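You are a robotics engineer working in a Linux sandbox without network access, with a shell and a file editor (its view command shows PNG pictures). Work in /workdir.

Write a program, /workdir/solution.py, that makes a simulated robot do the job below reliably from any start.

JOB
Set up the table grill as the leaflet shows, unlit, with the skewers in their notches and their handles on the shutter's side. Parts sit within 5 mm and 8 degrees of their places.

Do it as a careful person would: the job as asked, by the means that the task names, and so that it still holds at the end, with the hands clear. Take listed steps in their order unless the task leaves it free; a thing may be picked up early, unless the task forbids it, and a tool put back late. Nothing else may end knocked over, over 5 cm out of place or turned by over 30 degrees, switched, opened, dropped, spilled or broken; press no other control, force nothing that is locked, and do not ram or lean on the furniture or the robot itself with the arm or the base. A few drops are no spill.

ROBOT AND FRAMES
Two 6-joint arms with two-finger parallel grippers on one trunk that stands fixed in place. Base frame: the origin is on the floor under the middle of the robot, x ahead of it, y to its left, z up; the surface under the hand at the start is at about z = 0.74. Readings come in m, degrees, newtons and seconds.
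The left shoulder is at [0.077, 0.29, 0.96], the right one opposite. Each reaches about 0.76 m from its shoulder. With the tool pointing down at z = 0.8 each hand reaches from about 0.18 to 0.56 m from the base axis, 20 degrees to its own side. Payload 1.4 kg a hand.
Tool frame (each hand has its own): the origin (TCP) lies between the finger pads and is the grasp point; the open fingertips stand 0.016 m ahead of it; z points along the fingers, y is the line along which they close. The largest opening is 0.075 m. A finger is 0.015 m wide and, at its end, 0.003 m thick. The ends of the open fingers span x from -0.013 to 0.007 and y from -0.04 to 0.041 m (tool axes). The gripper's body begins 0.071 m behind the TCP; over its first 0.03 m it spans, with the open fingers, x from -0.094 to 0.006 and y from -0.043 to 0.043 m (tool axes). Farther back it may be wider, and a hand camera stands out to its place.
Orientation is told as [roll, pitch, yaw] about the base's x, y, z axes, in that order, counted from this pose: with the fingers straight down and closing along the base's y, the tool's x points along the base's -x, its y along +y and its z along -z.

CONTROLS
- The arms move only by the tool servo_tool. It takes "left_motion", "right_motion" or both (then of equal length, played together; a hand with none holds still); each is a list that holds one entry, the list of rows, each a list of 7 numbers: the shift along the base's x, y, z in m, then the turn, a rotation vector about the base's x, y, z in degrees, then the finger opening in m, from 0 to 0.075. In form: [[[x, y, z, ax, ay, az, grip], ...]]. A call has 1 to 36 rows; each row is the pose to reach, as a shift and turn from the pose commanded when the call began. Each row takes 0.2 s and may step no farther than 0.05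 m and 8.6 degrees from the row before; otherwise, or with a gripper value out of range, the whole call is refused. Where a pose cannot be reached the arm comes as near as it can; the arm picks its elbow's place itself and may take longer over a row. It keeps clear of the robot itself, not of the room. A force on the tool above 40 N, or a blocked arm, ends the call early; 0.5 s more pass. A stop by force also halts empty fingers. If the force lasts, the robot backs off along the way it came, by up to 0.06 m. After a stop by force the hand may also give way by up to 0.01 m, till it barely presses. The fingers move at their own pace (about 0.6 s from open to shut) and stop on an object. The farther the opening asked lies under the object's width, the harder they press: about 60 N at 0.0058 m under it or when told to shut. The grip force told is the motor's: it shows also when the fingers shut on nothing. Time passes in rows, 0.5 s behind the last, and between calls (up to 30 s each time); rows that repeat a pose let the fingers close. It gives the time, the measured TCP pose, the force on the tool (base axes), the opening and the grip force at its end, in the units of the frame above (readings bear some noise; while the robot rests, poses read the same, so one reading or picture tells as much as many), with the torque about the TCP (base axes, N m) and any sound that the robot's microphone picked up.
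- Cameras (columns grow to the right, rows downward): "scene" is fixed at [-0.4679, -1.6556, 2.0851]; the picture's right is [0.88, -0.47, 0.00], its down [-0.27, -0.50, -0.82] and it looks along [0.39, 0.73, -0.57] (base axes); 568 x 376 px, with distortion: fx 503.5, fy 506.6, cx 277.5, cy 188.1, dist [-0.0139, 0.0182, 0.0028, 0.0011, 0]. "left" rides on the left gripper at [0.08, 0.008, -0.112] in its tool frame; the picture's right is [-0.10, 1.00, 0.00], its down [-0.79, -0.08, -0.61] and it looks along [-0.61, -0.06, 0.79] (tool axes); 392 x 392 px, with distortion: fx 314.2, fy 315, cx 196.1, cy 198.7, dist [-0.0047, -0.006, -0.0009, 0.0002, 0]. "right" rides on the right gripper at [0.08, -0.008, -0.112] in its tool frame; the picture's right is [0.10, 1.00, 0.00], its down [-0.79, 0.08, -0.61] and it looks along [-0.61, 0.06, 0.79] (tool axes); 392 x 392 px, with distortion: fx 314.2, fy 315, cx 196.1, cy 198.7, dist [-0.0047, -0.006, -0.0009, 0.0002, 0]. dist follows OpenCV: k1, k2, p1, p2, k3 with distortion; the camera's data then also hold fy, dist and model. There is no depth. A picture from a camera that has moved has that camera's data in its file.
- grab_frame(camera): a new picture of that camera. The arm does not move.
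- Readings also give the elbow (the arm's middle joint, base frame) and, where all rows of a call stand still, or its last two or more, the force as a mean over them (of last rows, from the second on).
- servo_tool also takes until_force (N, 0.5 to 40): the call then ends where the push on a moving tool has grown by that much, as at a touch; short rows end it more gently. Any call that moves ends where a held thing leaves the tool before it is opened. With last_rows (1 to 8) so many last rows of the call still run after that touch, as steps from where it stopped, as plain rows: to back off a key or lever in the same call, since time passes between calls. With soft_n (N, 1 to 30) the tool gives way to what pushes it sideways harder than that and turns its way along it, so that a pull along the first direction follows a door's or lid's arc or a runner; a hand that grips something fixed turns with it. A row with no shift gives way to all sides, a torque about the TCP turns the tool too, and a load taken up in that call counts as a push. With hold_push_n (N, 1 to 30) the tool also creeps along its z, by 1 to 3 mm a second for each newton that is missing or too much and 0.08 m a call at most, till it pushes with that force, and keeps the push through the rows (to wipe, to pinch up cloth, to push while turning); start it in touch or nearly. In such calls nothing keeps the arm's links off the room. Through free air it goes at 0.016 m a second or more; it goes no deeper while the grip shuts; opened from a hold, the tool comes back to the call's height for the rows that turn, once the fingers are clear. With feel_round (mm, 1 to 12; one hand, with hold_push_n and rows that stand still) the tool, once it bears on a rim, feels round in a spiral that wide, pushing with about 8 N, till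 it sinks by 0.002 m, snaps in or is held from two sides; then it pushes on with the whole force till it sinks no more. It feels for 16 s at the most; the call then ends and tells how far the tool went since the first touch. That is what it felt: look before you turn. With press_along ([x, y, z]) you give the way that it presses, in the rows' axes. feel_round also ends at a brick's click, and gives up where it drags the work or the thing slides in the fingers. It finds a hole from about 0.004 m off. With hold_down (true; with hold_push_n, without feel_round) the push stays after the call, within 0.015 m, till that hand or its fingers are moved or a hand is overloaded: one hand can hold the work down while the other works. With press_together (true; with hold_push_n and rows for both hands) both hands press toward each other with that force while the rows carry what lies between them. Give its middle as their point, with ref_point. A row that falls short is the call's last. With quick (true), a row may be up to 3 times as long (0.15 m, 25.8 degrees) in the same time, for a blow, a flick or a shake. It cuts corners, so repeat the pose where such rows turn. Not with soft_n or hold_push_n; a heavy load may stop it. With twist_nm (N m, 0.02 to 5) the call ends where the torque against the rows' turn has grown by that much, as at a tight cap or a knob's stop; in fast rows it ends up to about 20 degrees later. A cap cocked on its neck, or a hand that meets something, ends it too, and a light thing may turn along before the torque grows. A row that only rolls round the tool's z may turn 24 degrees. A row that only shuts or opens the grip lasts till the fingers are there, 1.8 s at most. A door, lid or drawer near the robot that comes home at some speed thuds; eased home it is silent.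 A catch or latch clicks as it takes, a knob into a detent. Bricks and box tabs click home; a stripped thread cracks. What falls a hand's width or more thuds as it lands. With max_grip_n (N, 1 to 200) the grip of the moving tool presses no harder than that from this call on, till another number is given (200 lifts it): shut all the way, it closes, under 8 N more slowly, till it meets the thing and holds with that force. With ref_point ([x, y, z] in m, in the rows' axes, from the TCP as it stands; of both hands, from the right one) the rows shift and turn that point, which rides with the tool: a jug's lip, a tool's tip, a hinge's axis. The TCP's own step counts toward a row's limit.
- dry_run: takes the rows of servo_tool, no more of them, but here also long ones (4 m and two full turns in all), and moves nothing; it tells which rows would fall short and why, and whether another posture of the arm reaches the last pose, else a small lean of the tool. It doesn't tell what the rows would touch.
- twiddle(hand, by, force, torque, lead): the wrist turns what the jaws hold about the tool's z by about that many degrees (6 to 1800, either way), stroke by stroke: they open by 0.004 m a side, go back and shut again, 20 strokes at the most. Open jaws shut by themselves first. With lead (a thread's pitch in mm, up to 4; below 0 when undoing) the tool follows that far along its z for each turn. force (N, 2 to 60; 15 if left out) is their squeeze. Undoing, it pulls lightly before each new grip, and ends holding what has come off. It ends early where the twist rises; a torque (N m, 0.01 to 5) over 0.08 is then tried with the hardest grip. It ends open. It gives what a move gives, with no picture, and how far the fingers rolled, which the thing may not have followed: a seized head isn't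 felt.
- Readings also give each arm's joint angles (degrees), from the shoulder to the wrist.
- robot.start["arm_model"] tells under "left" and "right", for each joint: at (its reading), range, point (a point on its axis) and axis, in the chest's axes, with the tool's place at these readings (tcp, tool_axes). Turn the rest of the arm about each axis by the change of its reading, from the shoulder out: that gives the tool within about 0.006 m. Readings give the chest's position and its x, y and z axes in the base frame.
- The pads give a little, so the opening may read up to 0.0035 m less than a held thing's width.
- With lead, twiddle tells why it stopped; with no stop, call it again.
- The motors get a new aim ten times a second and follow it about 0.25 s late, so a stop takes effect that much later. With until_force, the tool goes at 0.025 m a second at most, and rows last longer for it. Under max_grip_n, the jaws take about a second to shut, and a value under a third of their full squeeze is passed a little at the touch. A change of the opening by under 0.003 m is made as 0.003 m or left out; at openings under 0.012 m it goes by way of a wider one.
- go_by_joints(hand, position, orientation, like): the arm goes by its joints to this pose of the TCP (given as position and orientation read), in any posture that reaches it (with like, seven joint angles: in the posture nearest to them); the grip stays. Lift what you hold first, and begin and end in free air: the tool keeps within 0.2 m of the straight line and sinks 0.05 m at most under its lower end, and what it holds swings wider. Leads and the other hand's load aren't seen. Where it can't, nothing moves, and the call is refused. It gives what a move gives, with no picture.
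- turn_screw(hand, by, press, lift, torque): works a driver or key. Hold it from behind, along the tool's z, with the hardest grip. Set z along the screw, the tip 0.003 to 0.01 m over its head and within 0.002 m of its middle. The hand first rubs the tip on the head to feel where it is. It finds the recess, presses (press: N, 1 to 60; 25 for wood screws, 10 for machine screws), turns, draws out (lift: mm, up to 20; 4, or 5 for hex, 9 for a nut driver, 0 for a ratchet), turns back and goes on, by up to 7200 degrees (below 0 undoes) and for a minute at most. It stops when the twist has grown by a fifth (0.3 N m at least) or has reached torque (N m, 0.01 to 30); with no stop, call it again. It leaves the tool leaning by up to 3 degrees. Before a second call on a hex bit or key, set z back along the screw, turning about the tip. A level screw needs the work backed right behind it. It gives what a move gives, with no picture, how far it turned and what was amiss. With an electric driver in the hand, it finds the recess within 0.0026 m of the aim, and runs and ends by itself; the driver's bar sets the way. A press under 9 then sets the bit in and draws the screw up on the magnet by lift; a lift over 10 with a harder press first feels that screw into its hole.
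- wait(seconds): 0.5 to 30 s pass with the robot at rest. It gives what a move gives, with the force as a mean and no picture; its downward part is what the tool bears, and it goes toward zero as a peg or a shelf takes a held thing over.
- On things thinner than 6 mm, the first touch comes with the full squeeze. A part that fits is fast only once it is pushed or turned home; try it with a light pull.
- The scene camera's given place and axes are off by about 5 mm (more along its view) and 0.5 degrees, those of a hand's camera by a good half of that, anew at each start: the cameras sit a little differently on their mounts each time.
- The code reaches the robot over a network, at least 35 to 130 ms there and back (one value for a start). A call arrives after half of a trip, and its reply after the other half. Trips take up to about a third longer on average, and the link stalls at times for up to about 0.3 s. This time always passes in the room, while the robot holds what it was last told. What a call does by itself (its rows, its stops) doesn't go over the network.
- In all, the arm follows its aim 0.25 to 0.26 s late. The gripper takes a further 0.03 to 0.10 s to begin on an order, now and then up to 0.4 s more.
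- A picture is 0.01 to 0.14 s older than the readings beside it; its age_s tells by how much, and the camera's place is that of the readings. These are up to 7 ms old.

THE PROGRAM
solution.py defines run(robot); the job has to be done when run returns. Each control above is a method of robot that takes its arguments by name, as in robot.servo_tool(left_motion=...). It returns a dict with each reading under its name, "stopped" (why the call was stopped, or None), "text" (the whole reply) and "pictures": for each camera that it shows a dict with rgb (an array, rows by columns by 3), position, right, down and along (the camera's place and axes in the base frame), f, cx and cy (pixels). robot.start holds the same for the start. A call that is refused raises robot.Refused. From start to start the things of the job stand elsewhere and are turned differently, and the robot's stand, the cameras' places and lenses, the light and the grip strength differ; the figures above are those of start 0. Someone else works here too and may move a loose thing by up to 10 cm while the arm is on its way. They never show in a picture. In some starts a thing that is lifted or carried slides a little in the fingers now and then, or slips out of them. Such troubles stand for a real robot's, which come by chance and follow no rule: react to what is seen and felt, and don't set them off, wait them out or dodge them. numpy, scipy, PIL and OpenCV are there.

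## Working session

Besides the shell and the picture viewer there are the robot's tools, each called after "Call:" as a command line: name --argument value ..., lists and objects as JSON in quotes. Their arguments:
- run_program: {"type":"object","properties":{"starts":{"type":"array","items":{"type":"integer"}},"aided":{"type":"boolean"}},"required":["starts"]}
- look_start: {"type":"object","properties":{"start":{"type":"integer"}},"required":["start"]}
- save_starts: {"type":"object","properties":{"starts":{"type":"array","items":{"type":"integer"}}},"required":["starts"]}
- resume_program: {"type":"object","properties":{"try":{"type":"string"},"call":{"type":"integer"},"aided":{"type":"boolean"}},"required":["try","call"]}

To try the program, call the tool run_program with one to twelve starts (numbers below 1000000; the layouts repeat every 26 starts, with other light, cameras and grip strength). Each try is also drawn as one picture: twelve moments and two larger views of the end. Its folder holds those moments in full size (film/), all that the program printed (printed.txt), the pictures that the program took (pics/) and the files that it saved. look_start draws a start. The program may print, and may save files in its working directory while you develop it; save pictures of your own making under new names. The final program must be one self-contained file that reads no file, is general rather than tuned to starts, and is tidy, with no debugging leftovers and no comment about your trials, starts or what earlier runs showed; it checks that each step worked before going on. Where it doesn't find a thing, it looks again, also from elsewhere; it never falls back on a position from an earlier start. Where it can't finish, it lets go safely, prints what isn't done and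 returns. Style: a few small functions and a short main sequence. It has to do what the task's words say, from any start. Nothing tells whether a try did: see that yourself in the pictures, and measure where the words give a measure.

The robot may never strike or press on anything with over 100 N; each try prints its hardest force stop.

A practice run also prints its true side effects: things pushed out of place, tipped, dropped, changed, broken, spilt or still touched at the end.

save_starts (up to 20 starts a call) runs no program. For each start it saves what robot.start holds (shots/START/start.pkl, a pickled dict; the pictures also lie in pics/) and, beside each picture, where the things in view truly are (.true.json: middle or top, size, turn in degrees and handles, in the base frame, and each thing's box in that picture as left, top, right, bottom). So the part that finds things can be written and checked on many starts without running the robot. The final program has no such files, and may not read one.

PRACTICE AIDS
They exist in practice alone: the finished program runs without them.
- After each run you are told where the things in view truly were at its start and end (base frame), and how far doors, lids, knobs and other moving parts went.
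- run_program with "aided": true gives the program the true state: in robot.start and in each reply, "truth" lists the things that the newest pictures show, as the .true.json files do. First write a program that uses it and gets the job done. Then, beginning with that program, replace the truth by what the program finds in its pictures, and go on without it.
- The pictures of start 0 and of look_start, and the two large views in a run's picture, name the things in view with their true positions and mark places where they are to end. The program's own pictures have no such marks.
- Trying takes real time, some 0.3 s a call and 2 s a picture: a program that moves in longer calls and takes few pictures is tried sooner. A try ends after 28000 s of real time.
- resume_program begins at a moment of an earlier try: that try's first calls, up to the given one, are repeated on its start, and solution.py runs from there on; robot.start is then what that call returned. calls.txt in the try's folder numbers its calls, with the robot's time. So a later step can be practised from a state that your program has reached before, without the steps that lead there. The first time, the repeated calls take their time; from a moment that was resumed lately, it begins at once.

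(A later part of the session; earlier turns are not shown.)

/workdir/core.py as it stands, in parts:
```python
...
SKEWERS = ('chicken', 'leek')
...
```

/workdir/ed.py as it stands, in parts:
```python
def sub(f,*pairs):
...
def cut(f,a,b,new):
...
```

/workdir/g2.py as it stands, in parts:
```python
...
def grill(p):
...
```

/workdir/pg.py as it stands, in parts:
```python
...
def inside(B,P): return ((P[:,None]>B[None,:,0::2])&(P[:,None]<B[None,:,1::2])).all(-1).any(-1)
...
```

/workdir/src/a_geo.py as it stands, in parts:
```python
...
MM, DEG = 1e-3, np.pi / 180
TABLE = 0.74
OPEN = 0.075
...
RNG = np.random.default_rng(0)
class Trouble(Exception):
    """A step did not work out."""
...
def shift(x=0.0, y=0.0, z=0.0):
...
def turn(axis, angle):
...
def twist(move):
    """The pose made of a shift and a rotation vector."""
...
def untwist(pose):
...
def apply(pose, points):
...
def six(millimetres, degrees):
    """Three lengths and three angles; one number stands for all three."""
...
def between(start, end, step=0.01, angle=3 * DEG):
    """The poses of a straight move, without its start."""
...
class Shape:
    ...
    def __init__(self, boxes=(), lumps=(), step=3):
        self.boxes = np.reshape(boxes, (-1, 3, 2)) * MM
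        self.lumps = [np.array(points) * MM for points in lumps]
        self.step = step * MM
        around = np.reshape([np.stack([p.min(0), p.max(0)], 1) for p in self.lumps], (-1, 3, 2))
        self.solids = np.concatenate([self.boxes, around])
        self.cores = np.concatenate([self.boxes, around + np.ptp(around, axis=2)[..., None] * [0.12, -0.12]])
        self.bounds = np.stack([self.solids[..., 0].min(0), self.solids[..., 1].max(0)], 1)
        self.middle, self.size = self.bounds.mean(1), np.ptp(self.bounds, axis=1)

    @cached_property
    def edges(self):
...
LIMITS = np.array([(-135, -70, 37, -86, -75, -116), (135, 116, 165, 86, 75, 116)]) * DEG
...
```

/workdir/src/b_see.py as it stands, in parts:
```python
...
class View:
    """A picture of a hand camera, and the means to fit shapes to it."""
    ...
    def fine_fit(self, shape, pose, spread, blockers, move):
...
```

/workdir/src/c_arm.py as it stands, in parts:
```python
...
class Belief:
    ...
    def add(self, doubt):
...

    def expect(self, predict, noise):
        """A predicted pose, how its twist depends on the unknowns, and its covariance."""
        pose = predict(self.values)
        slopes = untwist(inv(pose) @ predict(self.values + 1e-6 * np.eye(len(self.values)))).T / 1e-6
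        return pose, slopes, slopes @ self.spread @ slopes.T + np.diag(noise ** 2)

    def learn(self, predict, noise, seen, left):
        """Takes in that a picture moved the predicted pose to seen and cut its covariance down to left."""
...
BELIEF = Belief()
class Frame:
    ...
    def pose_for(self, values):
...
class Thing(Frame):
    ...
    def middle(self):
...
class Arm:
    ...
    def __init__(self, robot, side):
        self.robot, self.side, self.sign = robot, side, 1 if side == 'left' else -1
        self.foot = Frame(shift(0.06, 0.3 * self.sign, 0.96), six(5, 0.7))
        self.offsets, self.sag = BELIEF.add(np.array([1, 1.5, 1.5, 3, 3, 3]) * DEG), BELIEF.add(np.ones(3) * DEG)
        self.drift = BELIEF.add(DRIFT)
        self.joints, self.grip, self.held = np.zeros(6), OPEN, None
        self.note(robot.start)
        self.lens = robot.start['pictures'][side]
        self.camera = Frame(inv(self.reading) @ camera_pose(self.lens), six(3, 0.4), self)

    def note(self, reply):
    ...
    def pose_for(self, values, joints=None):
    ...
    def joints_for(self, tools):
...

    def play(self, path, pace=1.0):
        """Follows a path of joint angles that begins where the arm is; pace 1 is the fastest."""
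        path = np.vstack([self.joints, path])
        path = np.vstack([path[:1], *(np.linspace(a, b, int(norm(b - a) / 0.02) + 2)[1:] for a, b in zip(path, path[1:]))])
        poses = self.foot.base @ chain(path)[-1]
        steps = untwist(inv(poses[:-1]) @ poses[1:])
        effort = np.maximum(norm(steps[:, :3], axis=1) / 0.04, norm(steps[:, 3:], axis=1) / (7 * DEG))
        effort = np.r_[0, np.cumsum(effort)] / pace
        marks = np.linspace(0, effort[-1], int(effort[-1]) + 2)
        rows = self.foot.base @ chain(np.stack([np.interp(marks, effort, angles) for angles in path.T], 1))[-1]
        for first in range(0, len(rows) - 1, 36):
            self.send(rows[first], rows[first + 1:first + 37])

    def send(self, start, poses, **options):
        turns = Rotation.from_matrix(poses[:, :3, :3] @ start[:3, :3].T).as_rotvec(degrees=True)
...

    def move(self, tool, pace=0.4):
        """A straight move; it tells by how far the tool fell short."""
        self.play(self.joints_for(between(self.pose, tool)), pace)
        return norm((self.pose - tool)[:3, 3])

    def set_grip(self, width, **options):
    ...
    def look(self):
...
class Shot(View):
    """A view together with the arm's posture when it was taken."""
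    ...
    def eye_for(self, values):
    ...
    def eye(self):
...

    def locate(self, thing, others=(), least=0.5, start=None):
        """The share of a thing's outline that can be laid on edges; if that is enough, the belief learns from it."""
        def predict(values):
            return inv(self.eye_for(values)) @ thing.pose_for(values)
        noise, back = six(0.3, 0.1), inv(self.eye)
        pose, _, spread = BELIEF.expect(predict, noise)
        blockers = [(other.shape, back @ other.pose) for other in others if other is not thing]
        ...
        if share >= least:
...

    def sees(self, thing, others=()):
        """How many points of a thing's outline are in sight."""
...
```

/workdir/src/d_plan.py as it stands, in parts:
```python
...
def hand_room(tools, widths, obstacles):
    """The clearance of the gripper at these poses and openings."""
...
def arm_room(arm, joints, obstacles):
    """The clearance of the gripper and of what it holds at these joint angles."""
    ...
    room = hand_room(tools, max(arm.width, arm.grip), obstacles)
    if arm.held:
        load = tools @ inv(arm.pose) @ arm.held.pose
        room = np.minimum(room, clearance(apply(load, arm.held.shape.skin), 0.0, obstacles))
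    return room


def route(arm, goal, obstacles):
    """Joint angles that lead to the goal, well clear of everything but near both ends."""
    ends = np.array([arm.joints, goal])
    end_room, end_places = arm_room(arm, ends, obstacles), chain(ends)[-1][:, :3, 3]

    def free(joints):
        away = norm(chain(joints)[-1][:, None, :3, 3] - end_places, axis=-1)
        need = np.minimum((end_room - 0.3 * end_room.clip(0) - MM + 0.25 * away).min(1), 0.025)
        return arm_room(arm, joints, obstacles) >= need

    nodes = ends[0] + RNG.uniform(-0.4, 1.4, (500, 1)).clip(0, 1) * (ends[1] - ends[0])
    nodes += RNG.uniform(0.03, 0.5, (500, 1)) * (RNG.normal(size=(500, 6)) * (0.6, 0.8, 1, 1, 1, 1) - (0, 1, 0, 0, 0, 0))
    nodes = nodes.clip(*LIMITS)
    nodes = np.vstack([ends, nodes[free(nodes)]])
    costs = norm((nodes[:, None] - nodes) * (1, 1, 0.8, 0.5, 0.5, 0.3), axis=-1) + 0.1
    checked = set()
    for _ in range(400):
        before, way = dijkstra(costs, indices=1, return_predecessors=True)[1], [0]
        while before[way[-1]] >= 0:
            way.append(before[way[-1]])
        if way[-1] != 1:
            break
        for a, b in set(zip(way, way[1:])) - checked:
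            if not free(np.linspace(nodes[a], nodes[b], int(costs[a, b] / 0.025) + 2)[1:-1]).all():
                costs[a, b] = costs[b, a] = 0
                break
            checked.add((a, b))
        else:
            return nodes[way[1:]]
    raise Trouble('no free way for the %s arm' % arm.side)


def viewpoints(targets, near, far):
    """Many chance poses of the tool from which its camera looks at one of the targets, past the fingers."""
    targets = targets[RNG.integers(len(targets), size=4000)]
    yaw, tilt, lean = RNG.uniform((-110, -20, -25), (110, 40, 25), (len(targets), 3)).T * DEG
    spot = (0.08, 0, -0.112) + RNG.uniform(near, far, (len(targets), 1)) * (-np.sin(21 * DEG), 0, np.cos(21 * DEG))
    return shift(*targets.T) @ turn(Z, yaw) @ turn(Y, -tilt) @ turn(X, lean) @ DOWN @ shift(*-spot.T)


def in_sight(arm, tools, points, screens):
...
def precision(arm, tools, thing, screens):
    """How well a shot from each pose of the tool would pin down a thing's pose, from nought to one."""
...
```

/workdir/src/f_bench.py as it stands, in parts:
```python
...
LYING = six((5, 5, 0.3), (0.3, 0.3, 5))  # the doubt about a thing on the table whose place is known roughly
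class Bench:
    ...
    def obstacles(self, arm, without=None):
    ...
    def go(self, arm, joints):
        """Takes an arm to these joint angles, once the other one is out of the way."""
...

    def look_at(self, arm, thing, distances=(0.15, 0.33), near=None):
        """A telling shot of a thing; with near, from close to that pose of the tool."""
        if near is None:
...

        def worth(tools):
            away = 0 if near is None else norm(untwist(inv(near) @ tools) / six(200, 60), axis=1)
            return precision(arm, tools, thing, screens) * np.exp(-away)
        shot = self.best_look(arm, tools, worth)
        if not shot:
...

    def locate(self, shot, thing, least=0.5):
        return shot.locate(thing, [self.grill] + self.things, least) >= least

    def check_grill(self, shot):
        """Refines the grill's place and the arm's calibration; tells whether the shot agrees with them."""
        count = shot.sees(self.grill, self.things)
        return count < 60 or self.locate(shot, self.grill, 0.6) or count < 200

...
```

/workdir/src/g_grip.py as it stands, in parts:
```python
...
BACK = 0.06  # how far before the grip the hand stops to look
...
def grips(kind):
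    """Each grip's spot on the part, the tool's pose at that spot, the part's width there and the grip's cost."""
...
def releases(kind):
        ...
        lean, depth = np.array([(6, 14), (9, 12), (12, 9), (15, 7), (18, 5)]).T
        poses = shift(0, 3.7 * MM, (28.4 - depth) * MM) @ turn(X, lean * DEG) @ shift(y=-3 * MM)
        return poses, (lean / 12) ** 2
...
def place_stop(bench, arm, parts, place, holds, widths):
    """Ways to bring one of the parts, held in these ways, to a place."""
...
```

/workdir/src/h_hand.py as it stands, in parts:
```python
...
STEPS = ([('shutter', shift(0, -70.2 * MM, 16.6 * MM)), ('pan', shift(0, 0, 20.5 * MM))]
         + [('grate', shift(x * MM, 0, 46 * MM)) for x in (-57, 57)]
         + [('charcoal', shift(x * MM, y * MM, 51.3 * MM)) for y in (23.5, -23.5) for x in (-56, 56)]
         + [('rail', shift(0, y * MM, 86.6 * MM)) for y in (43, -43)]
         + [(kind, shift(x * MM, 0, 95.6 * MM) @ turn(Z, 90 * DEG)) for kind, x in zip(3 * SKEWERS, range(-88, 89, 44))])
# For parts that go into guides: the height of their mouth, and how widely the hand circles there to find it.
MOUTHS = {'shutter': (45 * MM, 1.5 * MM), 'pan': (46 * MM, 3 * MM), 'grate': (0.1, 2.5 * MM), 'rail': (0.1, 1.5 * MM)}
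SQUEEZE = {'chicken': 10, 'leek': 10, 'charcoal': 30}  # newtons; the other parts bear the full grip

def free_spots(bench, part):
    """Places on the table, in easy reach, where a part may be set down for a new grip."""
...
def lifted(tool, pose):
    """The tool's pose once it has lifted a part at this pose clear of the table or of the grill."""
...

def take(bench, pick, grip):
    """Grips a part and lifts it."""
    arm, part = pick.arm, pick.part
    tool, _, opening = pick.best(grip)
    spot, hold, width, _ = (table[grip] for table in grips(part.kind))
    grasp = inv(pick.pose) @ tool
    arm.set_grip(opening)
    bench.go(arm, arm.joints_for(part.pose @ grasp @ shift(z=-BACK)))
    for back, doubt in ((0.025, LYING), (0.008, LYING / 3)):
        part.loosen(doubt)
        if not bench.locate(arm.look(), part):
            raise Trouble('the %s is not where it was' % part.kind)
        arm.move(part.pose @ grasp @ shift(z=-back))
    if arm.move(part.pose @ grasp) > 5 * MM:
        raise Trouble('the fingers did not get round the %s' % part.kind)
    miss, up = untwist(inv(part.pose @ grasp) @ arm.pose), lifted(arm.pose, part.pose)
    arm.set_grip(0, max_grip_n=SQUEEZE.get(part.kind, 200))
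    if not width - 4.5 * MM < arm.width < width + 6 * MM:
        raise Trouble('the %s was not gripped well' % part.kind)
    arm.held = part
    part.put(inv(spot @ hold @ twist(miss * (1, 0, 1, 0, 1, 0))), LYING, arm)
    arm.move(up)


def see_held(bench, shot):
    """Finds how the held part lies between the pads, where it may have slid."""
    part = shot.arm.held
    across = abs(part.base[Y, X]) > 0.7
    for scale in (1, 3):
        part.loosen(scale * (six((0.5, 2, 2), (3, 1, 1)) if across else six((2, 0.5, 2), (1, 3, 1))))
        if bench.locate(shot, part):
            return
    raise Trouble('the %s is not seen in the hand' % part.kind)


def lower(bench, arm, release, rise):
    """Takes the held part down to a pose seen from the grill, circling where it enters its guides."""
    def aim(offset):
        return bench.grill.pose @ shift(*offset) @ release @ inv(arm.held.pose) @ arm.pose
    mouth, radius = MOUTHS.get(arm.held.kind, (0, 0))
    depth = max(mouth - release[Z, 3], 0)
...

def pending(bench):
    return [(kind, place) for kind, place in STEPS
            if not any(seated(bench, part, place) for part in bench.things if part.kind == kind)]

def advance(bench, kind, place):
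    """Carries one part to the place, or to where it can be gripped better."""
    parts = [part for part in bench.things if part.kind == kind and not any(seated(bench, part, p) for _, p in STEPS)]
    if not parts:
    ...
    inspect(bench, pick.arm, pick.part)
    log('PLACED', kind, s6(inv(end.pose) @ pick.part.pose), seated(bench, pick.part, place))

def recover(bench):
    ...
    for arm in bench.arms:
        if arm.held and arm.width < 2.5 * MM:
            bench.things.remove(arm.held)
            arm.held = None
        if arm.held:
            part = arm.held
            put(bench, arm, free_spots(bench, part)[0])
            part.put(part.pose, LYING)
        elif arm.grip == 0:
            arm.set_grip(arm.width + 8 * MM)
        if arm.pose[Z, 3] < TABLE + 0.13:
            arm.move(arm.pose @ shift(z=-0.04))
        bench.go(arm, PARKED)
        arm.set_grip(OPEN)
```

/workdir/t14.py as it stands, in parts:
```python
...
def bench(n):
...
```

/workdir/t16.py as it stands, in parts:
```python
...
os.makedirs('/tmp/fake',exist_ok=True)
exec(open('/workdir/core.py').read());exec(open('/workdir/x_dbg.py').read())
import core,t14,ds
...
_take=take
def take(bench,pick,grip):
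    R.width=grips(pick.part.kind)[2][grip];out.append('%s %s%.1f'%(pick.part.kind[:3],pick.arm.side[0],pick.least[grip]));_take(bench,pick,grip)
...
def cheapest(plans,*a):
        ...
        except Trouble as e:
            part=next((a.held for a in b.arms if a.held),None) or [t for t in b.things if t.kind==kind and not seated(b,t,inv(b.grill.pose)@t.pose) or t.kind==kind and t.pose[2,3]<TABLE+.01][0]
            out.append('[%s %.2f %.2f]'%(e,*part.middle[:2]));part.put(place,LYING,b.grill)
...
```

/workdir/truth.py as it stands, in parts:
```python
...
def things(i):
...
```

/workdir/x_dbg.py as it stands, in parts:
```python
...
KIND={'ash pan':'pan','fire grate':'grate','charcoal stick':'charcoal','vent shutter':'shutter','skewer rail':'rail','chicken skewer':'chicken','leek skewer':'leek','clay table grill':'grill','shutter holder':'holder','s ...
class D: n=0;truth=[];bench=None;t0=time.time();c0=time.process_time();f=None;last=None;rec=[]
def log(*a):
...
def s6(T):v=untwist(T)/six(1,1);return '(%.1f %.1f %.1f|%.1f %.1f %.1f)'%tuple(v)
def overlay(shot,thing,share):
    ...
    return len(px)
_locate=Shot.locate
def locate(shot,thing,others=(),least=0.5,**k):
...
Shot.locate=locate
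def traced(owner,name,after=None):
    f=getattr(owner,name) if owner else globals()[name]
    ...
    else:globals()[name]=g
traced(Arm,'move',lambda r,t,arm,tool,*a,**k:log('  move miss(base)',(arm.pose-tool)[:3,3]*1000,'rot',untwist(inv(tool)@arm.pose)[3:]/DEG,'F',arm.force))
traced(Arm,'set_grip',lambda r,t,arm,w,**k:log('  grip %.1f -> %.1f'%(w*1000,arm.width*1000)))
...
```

View /workdir/view/a.png

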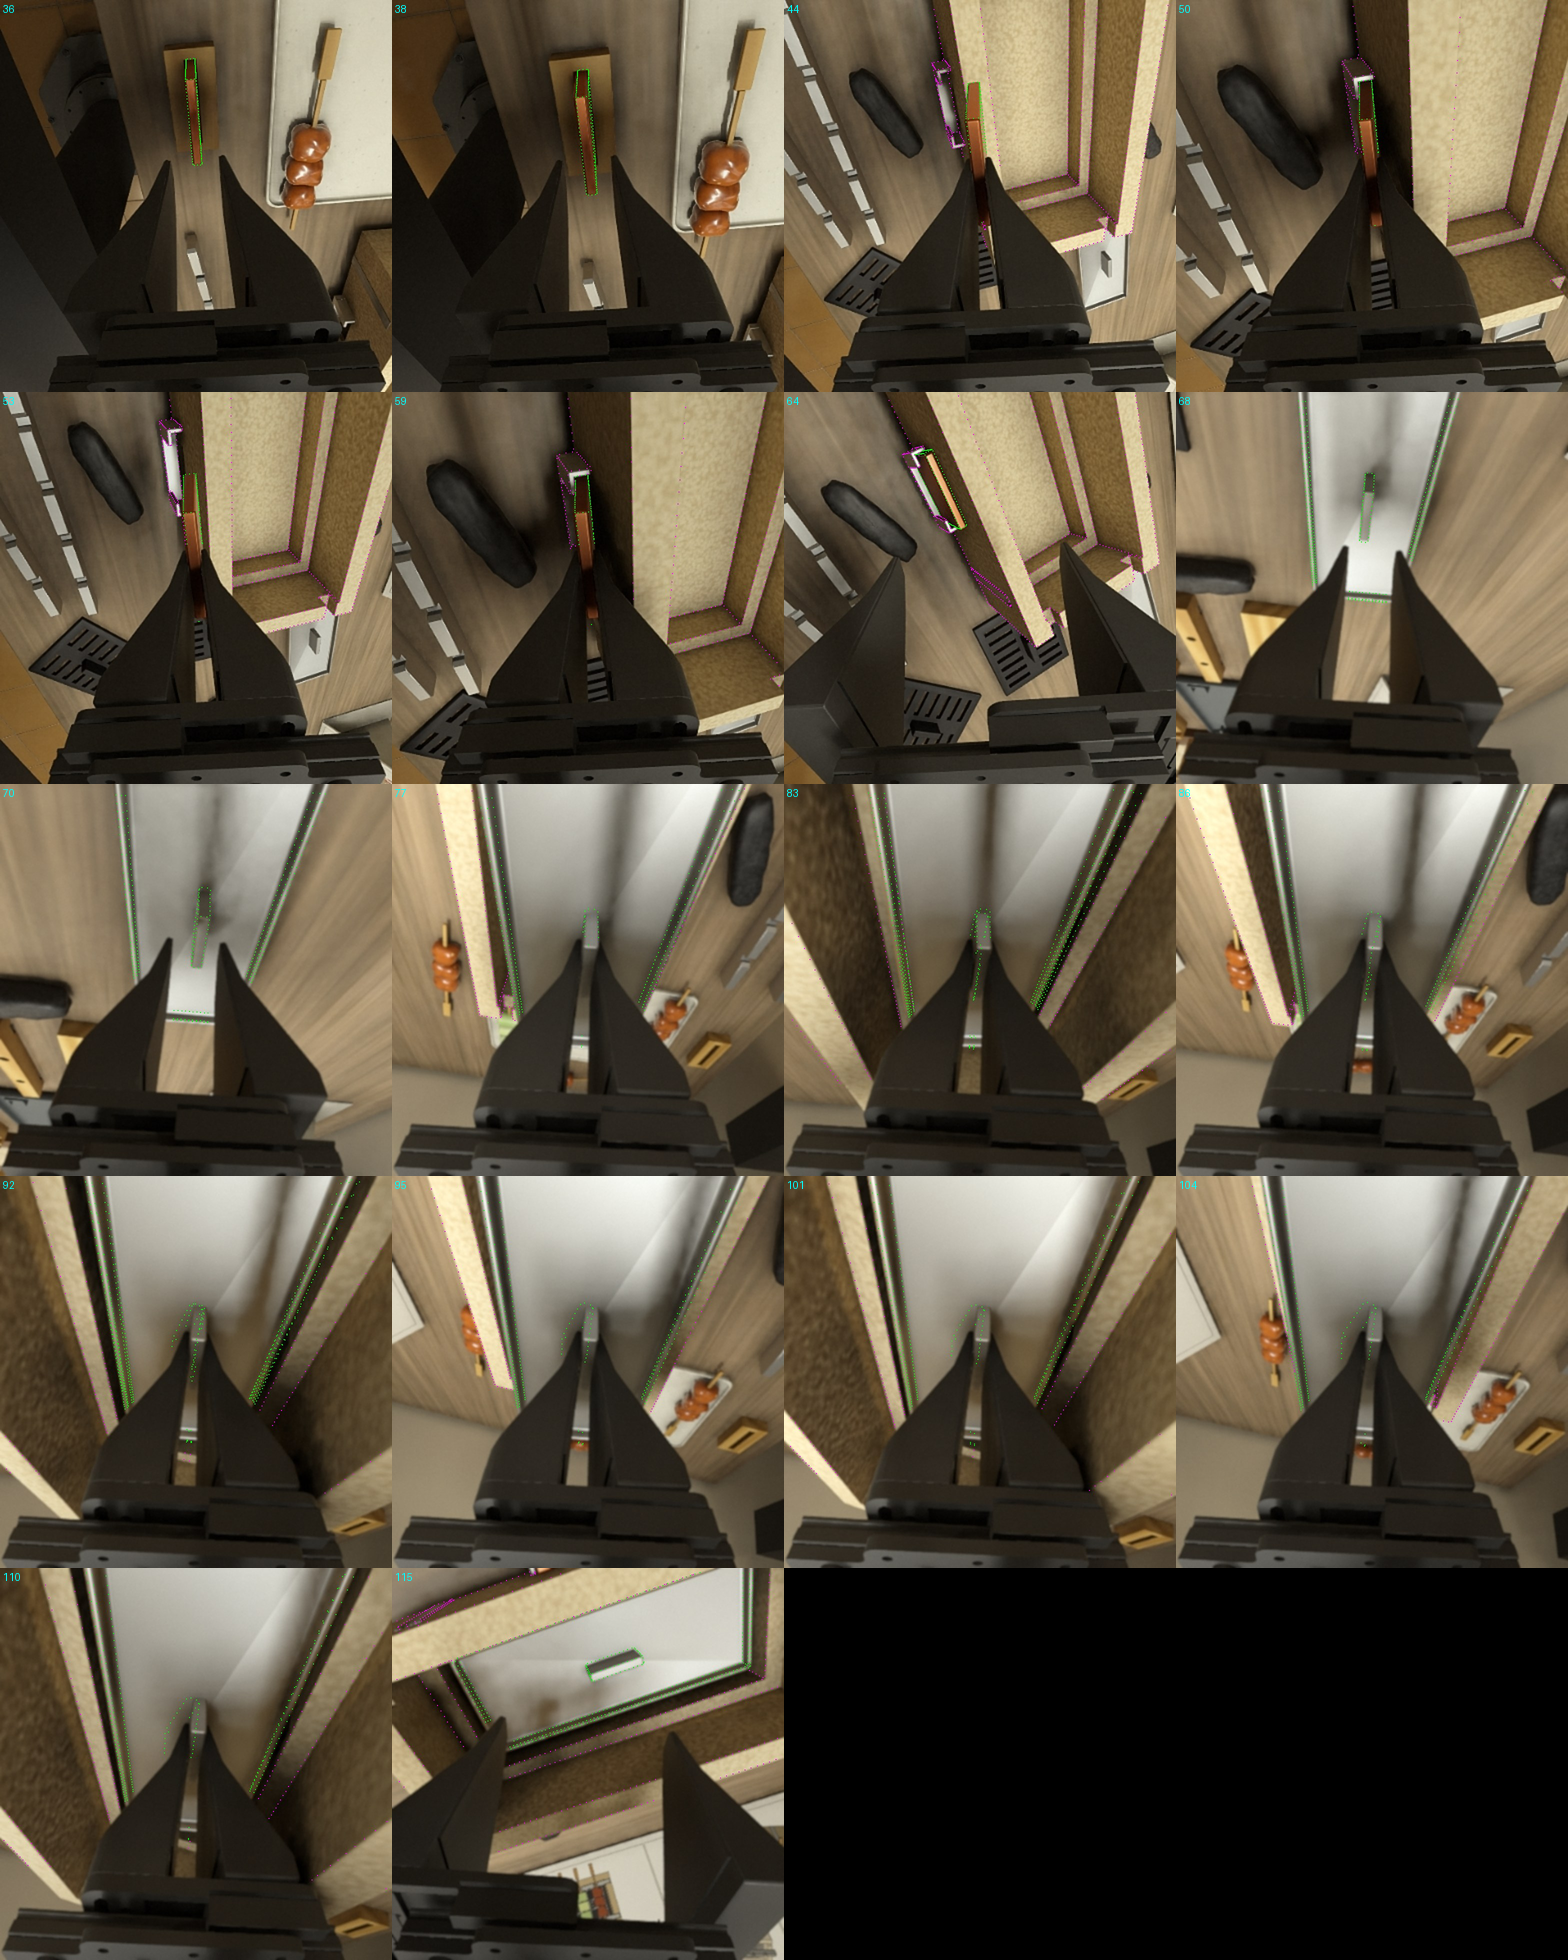

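```bash
cd /workdir; cp -r src /tmp/src_015; cat > /tmp/e.py <<'EOF'
import sys; sys.path.insert(0,'/workdir')
from ed import *
sub('a_geo.py',"""        self.middle, self.size = self.bounds.mean(1), np.ptp(self.bounds, axis=1)
""","""        self.middle, self.size = self.bounds.mean(1), np.ptp(self.bounds, axis=1)
        self.foot = np.array(list(itertools.product(*self.bounds[:2], [0])))
""")
sub('c_arm.py',"""    def expect(self, predict, noise):""",'''    def widen(self, slots, doubt):
        """Allows that some unknowns have changed."""
        self.spread[slots, slots] += np.diag(doubt ** 2)

    def expect(self, predict, noise):''',
"""self.joints, self.grip, self.held = np.zeros(6), OPEN, None""","""self.joints, self.aim, self.grip, self.held = np.zeros(6), None, OPEN, None""",
'''    def play(self, path, pace=1.0):
        """Follows a path of joint angles that begins where the arm is; pace 1 is the fastest."""
        path = np.vstack([self.joints, path])
''','''    def play(self, path, pace=1.0, touch=False):
        """Follows a path of joint angles; pace 1 is the fastest.

        Counting from the reading makes up for the arm's lag. After a touch it counts from the aim, lest force builds up.
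        """
        path, self.aim = np.vstack([self.joints if self.aim is None else self.aim, path]), None
''',
"""            self.send(rows[first], rows[first + 1:first + 37])
""","""            self.send(rows[first], rows[first + 1:first + 37])
        self.aim = path[-1] if touch else None
""",
'''    def move(self, tool, pace=0.4):
        """A straight move; it tells by how far the tool fell short."""
        self.play(self.joints_for(between(self.pose, tool)), pace)
        return norm((self.pose - tool)[:3, 3])
''','''    def move(self, *tools, pace=0.4, touch=False):
        """Straight moves from pose to pose; it tells by how far the tool fell short of the last."""
        self.play(self.joints_for(np.vstack([between(*leg) for leg in zip((self.pose, *tools), tools)])), pace, touch)
        return norm((self.pose - tools[-1])[:3, 3])
''')
cut('c_arm.py',"    def locate(self, thing, others=()","    def sees(",'''    def locate(self, thing, others=(), least=0.5, leeways=(), start=None):
        """The share of a thing's outline that can be laid on edges; if that is enough, the belief learns from it.

        The thing is taken to have moved by one of the leeways only if that fits clearly better.
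        """
        def predict(values):
            return inv(self.eye_for(values)) @ thing.pose_for(values)
        noise, back, leeways = six(0.3, 0.1), inv(self.eye), (np.zeros(6), *leeways)
        pose, _, spread = BELIEF.expect(predict, noise)
        blockers = [(other.shape, back @ other.pose) for other in others if other is not thing]
        if start is None:
            fits = [self.fit(thing.shape, pose, spread + np.diag(leeway ** 2), blockers) for leeway in leeways]
        else:
            fits = [self.fine_fit(thing.shape, pose, spread, blockers, untwist(inv(thing.pose) @ start))]
        best = np.argmax([share - 0.07 * rank for rank, (_, _, share) in enumerate(fits)])
        move, left, share = fits[best]
        if share >= least:
            BELIEF.widen(thing.slots, leeways[best])
            BELIEF.learn(predict, noise, pose @ twist(move), left)
        return share

''')
cut('d_plan.py',"def route(","def viewpoints(",'''def route(arm, goal, obstacles):
    """Joint angles that lead to the goal, well clear of everything but near both ends."""
    ends = np.array([arm.joints, goal])
    tools, end_room = arm.pose_for(BELIEF.values, ends), arm_room(arm, ends, obstacles)
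    exits = arm.joints_for(np.vstack([shift(z=up) @ tools @ shift(z=-back) for up in (0, 0.03, 0.07, 0.12)
                                      for back in (0, 0.03, 0.07)][1:]))
    for caution in (1, 0.7, 0.5, 0.3):
        def free(joints):
            away = norm(arm.pose_for(BELIEF.values, joints)[:, None, :3, 3] - tools[:, :3, 3], axis=-1)
            need = np.minimum((end_room - 0.3 * end_room.clip(0) - MM + 0.25 * caution * away).min(1), 0.025 * caution)
            return arm_room(arm, joints, obstacles) >= need
        nodes = ends[0] + RNG.uniform(-0.4, 1.4, (500, 1)).clip(0, 1) * (ends[1] - ends[0])
        nodes += RNG.uniform(0.03, 0.5, (500, 1)) * (RNG.normal(size=(500, 6)) * (0.6, 0.8, 1, 1, 1, 1) - np.eye(6)[1])
        nodes = np.vstack([exits, nodes]).clip(*LIMITS)
        way = shortest_way(np.vstack([ends, nodes[free(nodes)]]), free)
        if way is not None:
            return way
    raise Trouble('no free way for the %s arm' % arm.side)


def shortest_way(nodes, free):
    """The shortest chain of free straight moves from the first node to the second, if there is one."""
    costs = norm((nodes[:, None] - nodes) * (1, 1, 0.8, 0.5, 0.5, 0.3), axis=-1) + 0.1
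    checked = set()
    for _ in range(300):
        before, way = dijkstra(costs, indices=1, return_predecessors=True)[1], [0]
        while before[way[-1]] >= 0:
            way.append(before[way[-1]])
        if way[-1] != 1:
            return None
        for a, b in set(zip(way, way[1:])) - checked:
            if not free(np.linspace(nodes[a], nodes[b], int(costs[a, b] / 0.025) + 2)[1:-1]).all():
                costs[a, b] = costs[b, a] = 0
                break
            checked.add((a, b))
        else:
            return nodes[way[1:]]


''')
sub('f_bench.py','''    def look_at(self, arm, thing, distances=(0.15, 0.33), near=None):
        """A telling shot of a thing; with near, from close to that pose of the tool."""''','''    def look_at(self, arm, thing, distances=(0.15, 0.33), near=None, unlike=()):
        """A telling shot of a thing: from close to the tool's pose near, if given, and from other sides than unlike."""''',
"""            return precision(arm, tools, thing, screens) * np.exp(-away)
""","""            eyes = (tools @ inv(arm.pose) @ arm.camera.pose)[:, :3, 3]
            apart = np.prod([np.minimum(norm(eyes - shot.eye[:3, 3], axis=1), 0.13) for shot in unlike], 0)
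            return precision(arm, tools, thing, screens) * np.exp(-away) * apart
""",
"""    def locate(self, shot, thing, least=0.5):
        return shot.locate(thing, [self.grill] + self.things, least) >= least
""","""    def locate(self, shot, thing, least=0.5, leeways=()):
        return shot.locate(thing, [self.grill] + self.things, least, leeways) >= least
""",
"self.locate(shot, self.grill, 0.6) or count < 200","self.locate(shot, self.grill, 0.6, [LYING] * (count > 200)) or count < 200")
sub('g_grip.py',"shift(0, 3.7 * MM, (28.4 - depth) * MM)","shift(0, 4.7 * MM, (28.4 - depth) * MM)")
sub('h_hand.py',"for x in (-57, 57)]","for x in (-57.5, 57.5)]")
cut('h_hand.py',"# For parts that go into guides","SQUEEZE =",'''# How a part is fed into its guides, one corner first: the height of their mouth and how deep the corner dips; then,
# along x and y, the part's slant, how far it first keeps off the low side, and how far it is then pressed towards it.
GUIDES = {
    'shutter': (45, 4, (8, 0), (3, 0), (3.5, 0)),
    'pan': (46, 6, (3, 8), (4, 4), (6, 6)),
    'grate': (100, 6, (0, 7), (0, 4), (0, 5)),
    'rail': (100, 4, (0, 14), (0, 3.5), (0, 3.5)),
}
# How closely each kind comes to rest at its place.
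RESTING = {
    'shutter': six((0.9, 0.8, 0.3), (1.5, 0.3, 0.8)),
    'pan': six((1.5, 1.5, 0.3), (0.3, 0.3, 0.7)),
    'grate': six((1.5, 1, 0.3), (0.3, 0.3, 1)),
    'charcoal': six((2, 2, 0.7), (3, 1.5, 3)),
    'rail': six((2, 0.5, 0.3), (2, 0.2, 0.3)),
    'chicken': six((2, 1, 0.6), (5, 0.5, 0.7)),
}
RESTING['leek'] = RESTING['chicken']
ASTRAY = six(4, 4), six(10, 10)  # how far a part may lie from where it was put
''')
cut('h_hand.py',"def take(","def pending(",'''def take(bench, pick, grip):
    """Grips a part and lifts it."""
    arm, part = pick.arm, pick.part
    tool, _, opening = pick.best(grip)
    spot, hold, width, _ = (table[grip] for table in grips(part.kind))
    grasp = inv(pick.pose) @ tool
    arm.set_grip(opening)
    bench.go(arm, arm.joints_for(part.pose @ grasp @ shift(z=-BACK)))
    for back, doubt in ((0.025, LYING / 2), (0.008, LYING / 5)):
        BELIEF.widen(part.slots, doubt)
        found = bench.locate(arm.look(), part, 0.5, [3 * LYING])
        if not found or norm((part.pose - pick.pose)[:3, 3]) > 0.015:
            raise Trouble('the %s is not where it was' % part.kind)
        if arm.move(part.pose @ grasp @ shift(z=-back)) > 8 * MM:
            raise Trouble('something is in the way to the %s' % part.kind)
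    if arm.move(part.pose @ grasp) > 5 * MM:
        raise Trouble('the fingers did not get round the %s' % part.kind)
    miss, up = untwist(inv(part.pose @ grasp) @ arm.pose), lifted(arm.pose, part.pose)
    arm.set_grip(0, max_grip_n=SQUEEZE.get(part.kind, 200))
    if not width - 4.5 * MM < arm.width < width + 6 * MM:
        raise Trouble('the %s was not gripped well' % part.kind)
    arm.held, pose = part, inv(spot @ hold @ twist(miss * (1, 0, 1, 0, 1, 0)))
    part.put(pose, sliding(pose, 0.8, 0.7) + (six(0.3, 0.5) if part.kind in GUIDES else six(0.7, 2)), arm)
    arm.move(up)


def sliding(pose, millimetres, degrees):
    """The doubt about a part that has this pose in the hand and may slide and swivel between the pads."""
    across = np.abs(pose[Y, :3]).round()
    return six((1 - across) * millimetres, across * degrees)


def look_with_load(bench, shot):
    """Finds how the held part lies between the pads, and where the grill is."""
    part = shot.arm.held
    bench.locate(shot, part, 0.5, [sliding(part.base, 3, 3), sliding(part.base, 8, 9)])
    if not bench.check_grill(shot):
        raise Trouble('the grill is not where it was')


def entry(part, release, sides, share):
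    """The poses that feed a part into its guides, low towards the sides and with a share of its full slant."""
    mouth, dip, slant, off, press = (np.array(measure) * MM for measure in GUIDES[part.kind])
    up = np.r_[np.where(slant, share * sides * np.tan(slant / MM * DEG), release[:2, Z]), 1]
    slanted = release @ twist(np.r_[0, 0, 0, np.cross((0, 0, 1), up @ release[:3, :3])])
    slanted = shift(-0.1 * release[X, 3], 0, mouth - dip - apply(slanted, part.shape.foot)[:, Z].min()) @ slanted
    level = shift(-0.1 * release[X, 3], 0, max(mouth - dip - 2 * MM - apply(release, part.shape.foot)[:, Z].max(), 0)) @ release
    off, press = -share * sides * off, share * sides * press
    return np.array([shift(*off, dip + 5 * MM) @ slanted, shift(*off) @ slanted, shift(*press) @ slanted, shift(*press) @ level])


def way_in(bench, arm, release):
    """The poses of the held part, seen from the grill, from just over its place to within its guides, if it has any."""
    part = arm.held
    if part.kind not in GUIDES or norm(release[:2, 3]) > 0.08:
        return [shift(z=5 * MM) @ release]

    def cost(choice):
        tools = bench.grill.pose @ entry(part, release, *choice) @ inv(part.pose) @ arm.pose
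        room, slack = hand_room(tools, arm.width, bench.obstacles(arm)).min(), arm.slack(tools).min()
        return max(4 - room / MM, 0) ** 2 + max(2 - slack / DEG, 0) ** 2 - 12 * choice[1] + RNG.uniform()
    choices = itertools.product(np.array([(1, 1), (1, -1), (-1, 1), (-1, -1)]), (1, 0.6, 0.2))
    choice = min(choices, key=cost)
    log('  entry', choice)
    return entry(part, release, *choice)


def lower(bench, arm, release, rise):
    """Takes the held part down to a pose seen from the grill; tells whether it got there."""
    def aim(pose):
        return bench.grill.pose @ pose @ inv(arm.held.pose) @ arm.pose

    def miss(pose):
        return apply(inv(bench.grill.pose) @ arm.held.pose, arm.held.shape.foot) - apply(pose, arm.held.shape.foot)
    (first, *inside), way = way_in(bench, arm, release), rise @ bench.grill.pose[:3, :3] / rise[Z]
    bench.go(arm, arm.joints_for(aim(shift(*way * max(release[Z, 3] + rise[Z] - first[Z, 3], 0.025)) @ first)))
    arm.move(aim(shift(*way * 0.018) @ first))
    look_with_load(bench, arm.look())
    for height in (7 * MM, 0):
        if arm.move(aim(shift(*way * height) @ first)) > 8 * MM:
            return False
    if inside:
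        arm.move(*map(aim, inside), pace=0.08, touch=True)
        log('  inside', miss(inside[-1]).mean(0) * 1000, 'top %.1f' % (miss(inside[-1])[:, Z].max() * 1000))
        if miss(inside[-1])[:, Z].mean() > 6 * MM:
            return False
    for pose in shift(z=np.arange(0, (inside or [first])[-1][Z, 3] - release[Z, 3] + 1e-6, 0.018)[::-1]) @ release:
        arm.move(aim(pose), pace=0.25, touch=True)
        if miss(pose)[:, Z].mean() > 6 * MM:
            return False
    look_with_load(bench, arm.look())
    log('  bottom', arm.held.kind, miss(release).mean(0) * 1000, 'top %.1f' % (miss(release)[:, Z].max() * 1000))
    return miss(release)[:, Z].max() < 6 * MM and norm(miss(release).mean(0)[:2]) < (5 if inside else 2.5) * MM


def put(bench, arm, place):
    """Brings the held part to a place and lets it go."""
    part, place = arm.held, inv(bench.grill.pose) @ place

    def plan():
        hold, width = inv(part.pose) @ arm.pose, arm.width + 1.5 * MM
        _, (stop,), _ = cheapest([[(place_stop(bench, arm, [part], bench.grill.pose @ place, hold[None], np.array([width])),)]])
        return stop.best(0)
    for _ in range(4):
        tool, rise, _ = plan()
        look_with_load(bench, bench.look_at(arm, bench.grill, near=shift(*rise) @ tool))
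        tool, rise, opening = plan()
        release = inv(bench.grill.pose) @ tool @ inv(arm.pose) @ part.pose
        log('  release', s6(inv(place) @ release), 'opening %.0f' % (opening * 1000))
        if lower(bench, arm, release, rise):
            return let_go(bench, arm, place @ turn(Z, np.pi * (release[X, :2] @ place[X, :2] < 0)), opening, rise)
        arm.move(shift(*rise * min((TABLE + 0.125 - part.pose[Z, 3]) / rise[Z], 1)) @ arm.pose)
    raise Trouble('the %s does not go into its place' % part.kind)


def let_go(bench, arm, place, opening, rise):
    part, arm.held = arm.held, None
    if place[Z, 3] > 5 * MM:
        part.put(place, RESTING[part.kind], bench.grill)
    else:
        part.put(bench.grill.pose @ place, LYING)
    arm.set_grip(opening)
    arm.move(shift(*rise) @ arm.pose)
    arm.set_grip(OPEN if hand_room(arm.pose[None], OPEN, bench.obstacles(arm))[0] > 5 * MM else opening)


def inspect(bench, arm, part):
    """Finds where a part that was let go has come to rest, from more sides if that is not its place."""
    shots, sightings = [], 0
    while len(shots) < 4 and sightings < (1 if not part.carrier or seated(part) else 3):
        shots.append(bench.look_at(arm, part, unlike=shots))
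        bench.check_grill(shots[-1])
        sightings += bench.locate(shots[-1], part, 0.5, ASTRAY)
    if not sightings:
        bench.things.remove(part)
        raise Trouble('the %s is not where it was put' % part.kind)


def seated(part, places=STEPS):
    """Whether a part sits at one of the places that are meant for its kind."""
    if not isinstance(part.carrier, Thing):
        return False
    poses = inv([place for kind, place in places if kind == part.kind]) @ inv(part.carrier.pose) @ part.pose
    along = poses[:, X, X] if part.kind in SKEWERS else abs(poses[:, X, X])
    askew, tilt = (4, 5) if part.kind in GUIDES else (6, 30)
    off = norm(apply(poses, part.shape.middle[None])[:, 0] - part.shape.middle, axis=1)
    return np.any((off < 3.8 * MM) & (along > np.cos(askew * DEG)) & (poses[:, Z, Z] > np.cos(tilt * DEG)))


''')
sub('h_hand.py',"if not any(seated(bench, part, place) for part in bench.things if part.kind == kind)]","if not any(seated(part, [(kind, place)]) for part in bench.things if part.kind == kind)]",
"and not any(seated(bench, part, p) for _, p in STEPS)]","and not seated(part)]",
"seated(bench, pick.part, place))","seated(pick.part))",
"""        if arm.held and arm.width < 2.5 * MM:
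            bench.things.remove(arm.held)
            arm.held = None
        if arm.held:
            part = arm.held
            put(bench, arm, free_spots(bench, part)[0])
            part.put(part.pose, LYING)
        elif arm.grip == 0:
            arm.set_grip(arm.width + 8 * MM)
        if arm.pose[Z, 3] < TABLE + 0.13:
            arm.move(arm.pose @ shift(z=-0.04))
""","""        if arm.held:
            arm.note(arm.robot.wait(seconds=1.5))
            if arm.width < 2.5 * MM:
                bench.things.remove(arm.held)
                arm.held = None
        if arm.grip == 0 and not arm.held:
            arm.set_grip(arm.width + 8 * MM)
        if arm.pose[Z, 3] < TABLE + 0.13:
            arm.move(lifted(arm.pose, arm.held.pose) if arm.held else arm.pose @ shift(z=-0.04))
        if arm.held:
            put(bench, arm, free_spots(bench, arm.held)[0])
""")
cut('x_dbg.py',"_locate=Shot.locate","def traced(",'''_fit=View.fit
def fit(*a):
    r=_fit(*a);D.shares.append(r[2]);return r
View.fit=fit;D.shares=[]
_locate=Shot.locate
def locate(shot,thing,others=(),least=0.5,*a,**k):
    before=inv(shot.eye)@thing.pose;D.shares=[]
    share=_locate(shot,thing,others,least,*a,**k)
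    if least<=1 and thing.kind!='hand':
        n=overlay(shot,thing,share);after=inv(shot.eye)@thing.pose
        def err(th):
            tr=[np.array(t['centre']) for t in D.truth if KIND.get(t['name'])==th.kind]
            m=th.middle if th.kind!='grill' else apply(th.pose,np.array([[0,-5.4*MM,50*MM]]))[0]
            return min((m-t for t in tr),key=norm)*1000 if tr else None
        e=err(thing)
        if thing.kind=='grill' and e is not None:D.ge=e
        elif e is not None and thing.carrier:e=e-D.ge
        log('  loc',shot.arm.side[0],thing.kind,'/'.join('%.2f'%s+'*'*int(s==share and len(D.shares)>1) for s in D.shares),n,'moved',s6(inv(before)@after),'vs truth','' if e is None else e)
    return share
Shot.locate=locate;D.ge=np.zeros(3)
''')
sub('x_dbg.py',"traced(Arm,'move',lambda r,t,arm,tool,*a,**k:log('  move miss(base)',(arm.pose-tool)[:3,3]*1000,'rot',untwist(inv(tool)@arm.pose)[3:]/DEG,'F',arm.force))",
"traced(Arm,'move',lambda r,t,arm,*a,**k:log('  move miss(base)',(arm.pose-a[-1])[:3,3]*1000,'rot',untwist(inv(a[-1])@arm.pose)[3:]/DEG,'F',arm.force))")
sub('t16.py',"not seated(b,t,inv(b.grill.pose)@t.pose) or t.kind==kind and t.pose[2,3]<TABLE+.01][0]","not seated(t)][0]")
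EOF
python /tmp/e.py && python build.py x_dbg.py x_main.py && export OMP_NUM_THREADS=1 && (python t16.py 14 1 2 3 > /tmp/o1 2>&1 & python t16.py 4 5 8 12 > /tmp/o2 2>&1; wait; cat /tmp/o1 /tmp/o2)
```

```text
14 51 |2.1 shu l0.1 |0.0 pan l0.0 |0.0 gra l0.0 |0.1 gra l0.0 |1.8 cha l0.0 |2.1 cha l0.1 |2.7 cha l0.5 |7.8 cha l5.5 |0.1 rai l0.0 |0.3 rai l0.0 |0.0 chi l0.0 |0.0 lee l0.0 |0.0 chi l0.0 |0.0 lee l0.0 |0.0 chi l0.0
1 41 |1.6 shu l0.0 |1.8 pan r1.1 |0.5 gra l0.5 |1.2 gra r1.2 |2.6 cha l0.8 |3.4 cha r0.6 |2.6 cha l0.8 |3.7 cha r0.9 |0.6 rai l0.1 |0.1 rai l0.0 |0.1 chi l0.1 |0.2 lee l0.1 |8.3 chi l4.1 |0.2 chi l0.1 |0.9 lee l0.8 [no way to handle the chicken 0.63 0.07]
2 49 |1.6 shu l0.0 |0.9 pan r0.9 |0.1 gra l0.1 |0.3 gra r0.3 |2.3 cha l0.4 |2.4 cha r0.2 |2.9 cha l1.1 |4.0 cha r1.1 |0.2 rai l0.0 |0.1 rai l0.0 |0.0 chi l0.0 |0.0 lee l0.0 |0.0 chi l0.0 |2.7 lee l2.4 |0.2 chi l0.1
3 62 |1.6 shu l0.0 |1.4 pan r1.4 |1.2 gra r1.2 |0.1 gra r0.0 |3.2 cha l0.4 |1.8 cha r0.0 |3.0 cha l0.6 |1.9 cha r0.0 |0.8 rai r0.3 |0.3 rai r0.0 |0.2 chi l0.1 |0.4 lee l0.3 |1.5 chi l1.2 |11.2 lee l11.1 |5.8 chi l3.5
4 51 |1.6 shu l0.0 |2.4 pan l2.4 |0.0 gra l0.0 |0.0 gra l0.0 |1.8 cha l0.0 |2.4 cha l0.2 |3.1 cha l0.7 |5.5 cha l2.4 |0.1 rai l0.0 |0.1 rai l0.0 |0.0 chi l0.0 |0.0 lee l0.0 |0.0 chi l0.0 |2.2 lee l2.2 |0.7 chi l0.7
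5 56 |1.6 shu l0.0 |13.4 pan l7.1 |0.1 gra l0.1 |1.4 gra r1.3 |2.6 cha l0.8 |4.1 cha l1.7 |5.8 cha r0.0 |1.8 cha l0.0 |12.3 cha l8.8 |0.3 rai l0.0 |0.1 rai l0.0 |0.0 chi l0.0 |0.1 lee l0.1 |0.1 chi l0.1 |5.7 lee l0.7 |1.0 lee r0.7 |0.3 chi l0.3
8 71 |2.2 shu l0.2 |8.1 pan r2.2 |3.1 gra r2.4 |1.8 gra r1.8 |7.9 cha r0.3 |6.0 cha r0.6 [no way to handle the charcoal 0.51 0.04] |15.2 cha r1.2 |11.0 rai r1.3 [the rail does not go into its place 0.52 -0.07] |1.8 rai r0.8 |1.3 chi l1.0 |4.2 lee l4.2 |2.6 chi l2.5 |12.3 lee l7.2 |1.0 lee r1.0 [no way to handle the chicken 0.75 0.16]
12 66 |1.6 shu l0.0 |0.2 pan r0.1 |0.0 gra l0.0 |0.0 gra r0.0 |2.2 cha l0.3 |1.9 cha r0.0 |3.9 cha l2.1 |7.4 cha r1.5 |1.8 cha r0.0 |0.1 rai l0.0 |0.6 rai l0.4 |0.0 chi l0.0 |0.0 lee l0.0 |0.0 chi l0.0 |0.1 lee l0.1 |0.1 chi l0.1
```

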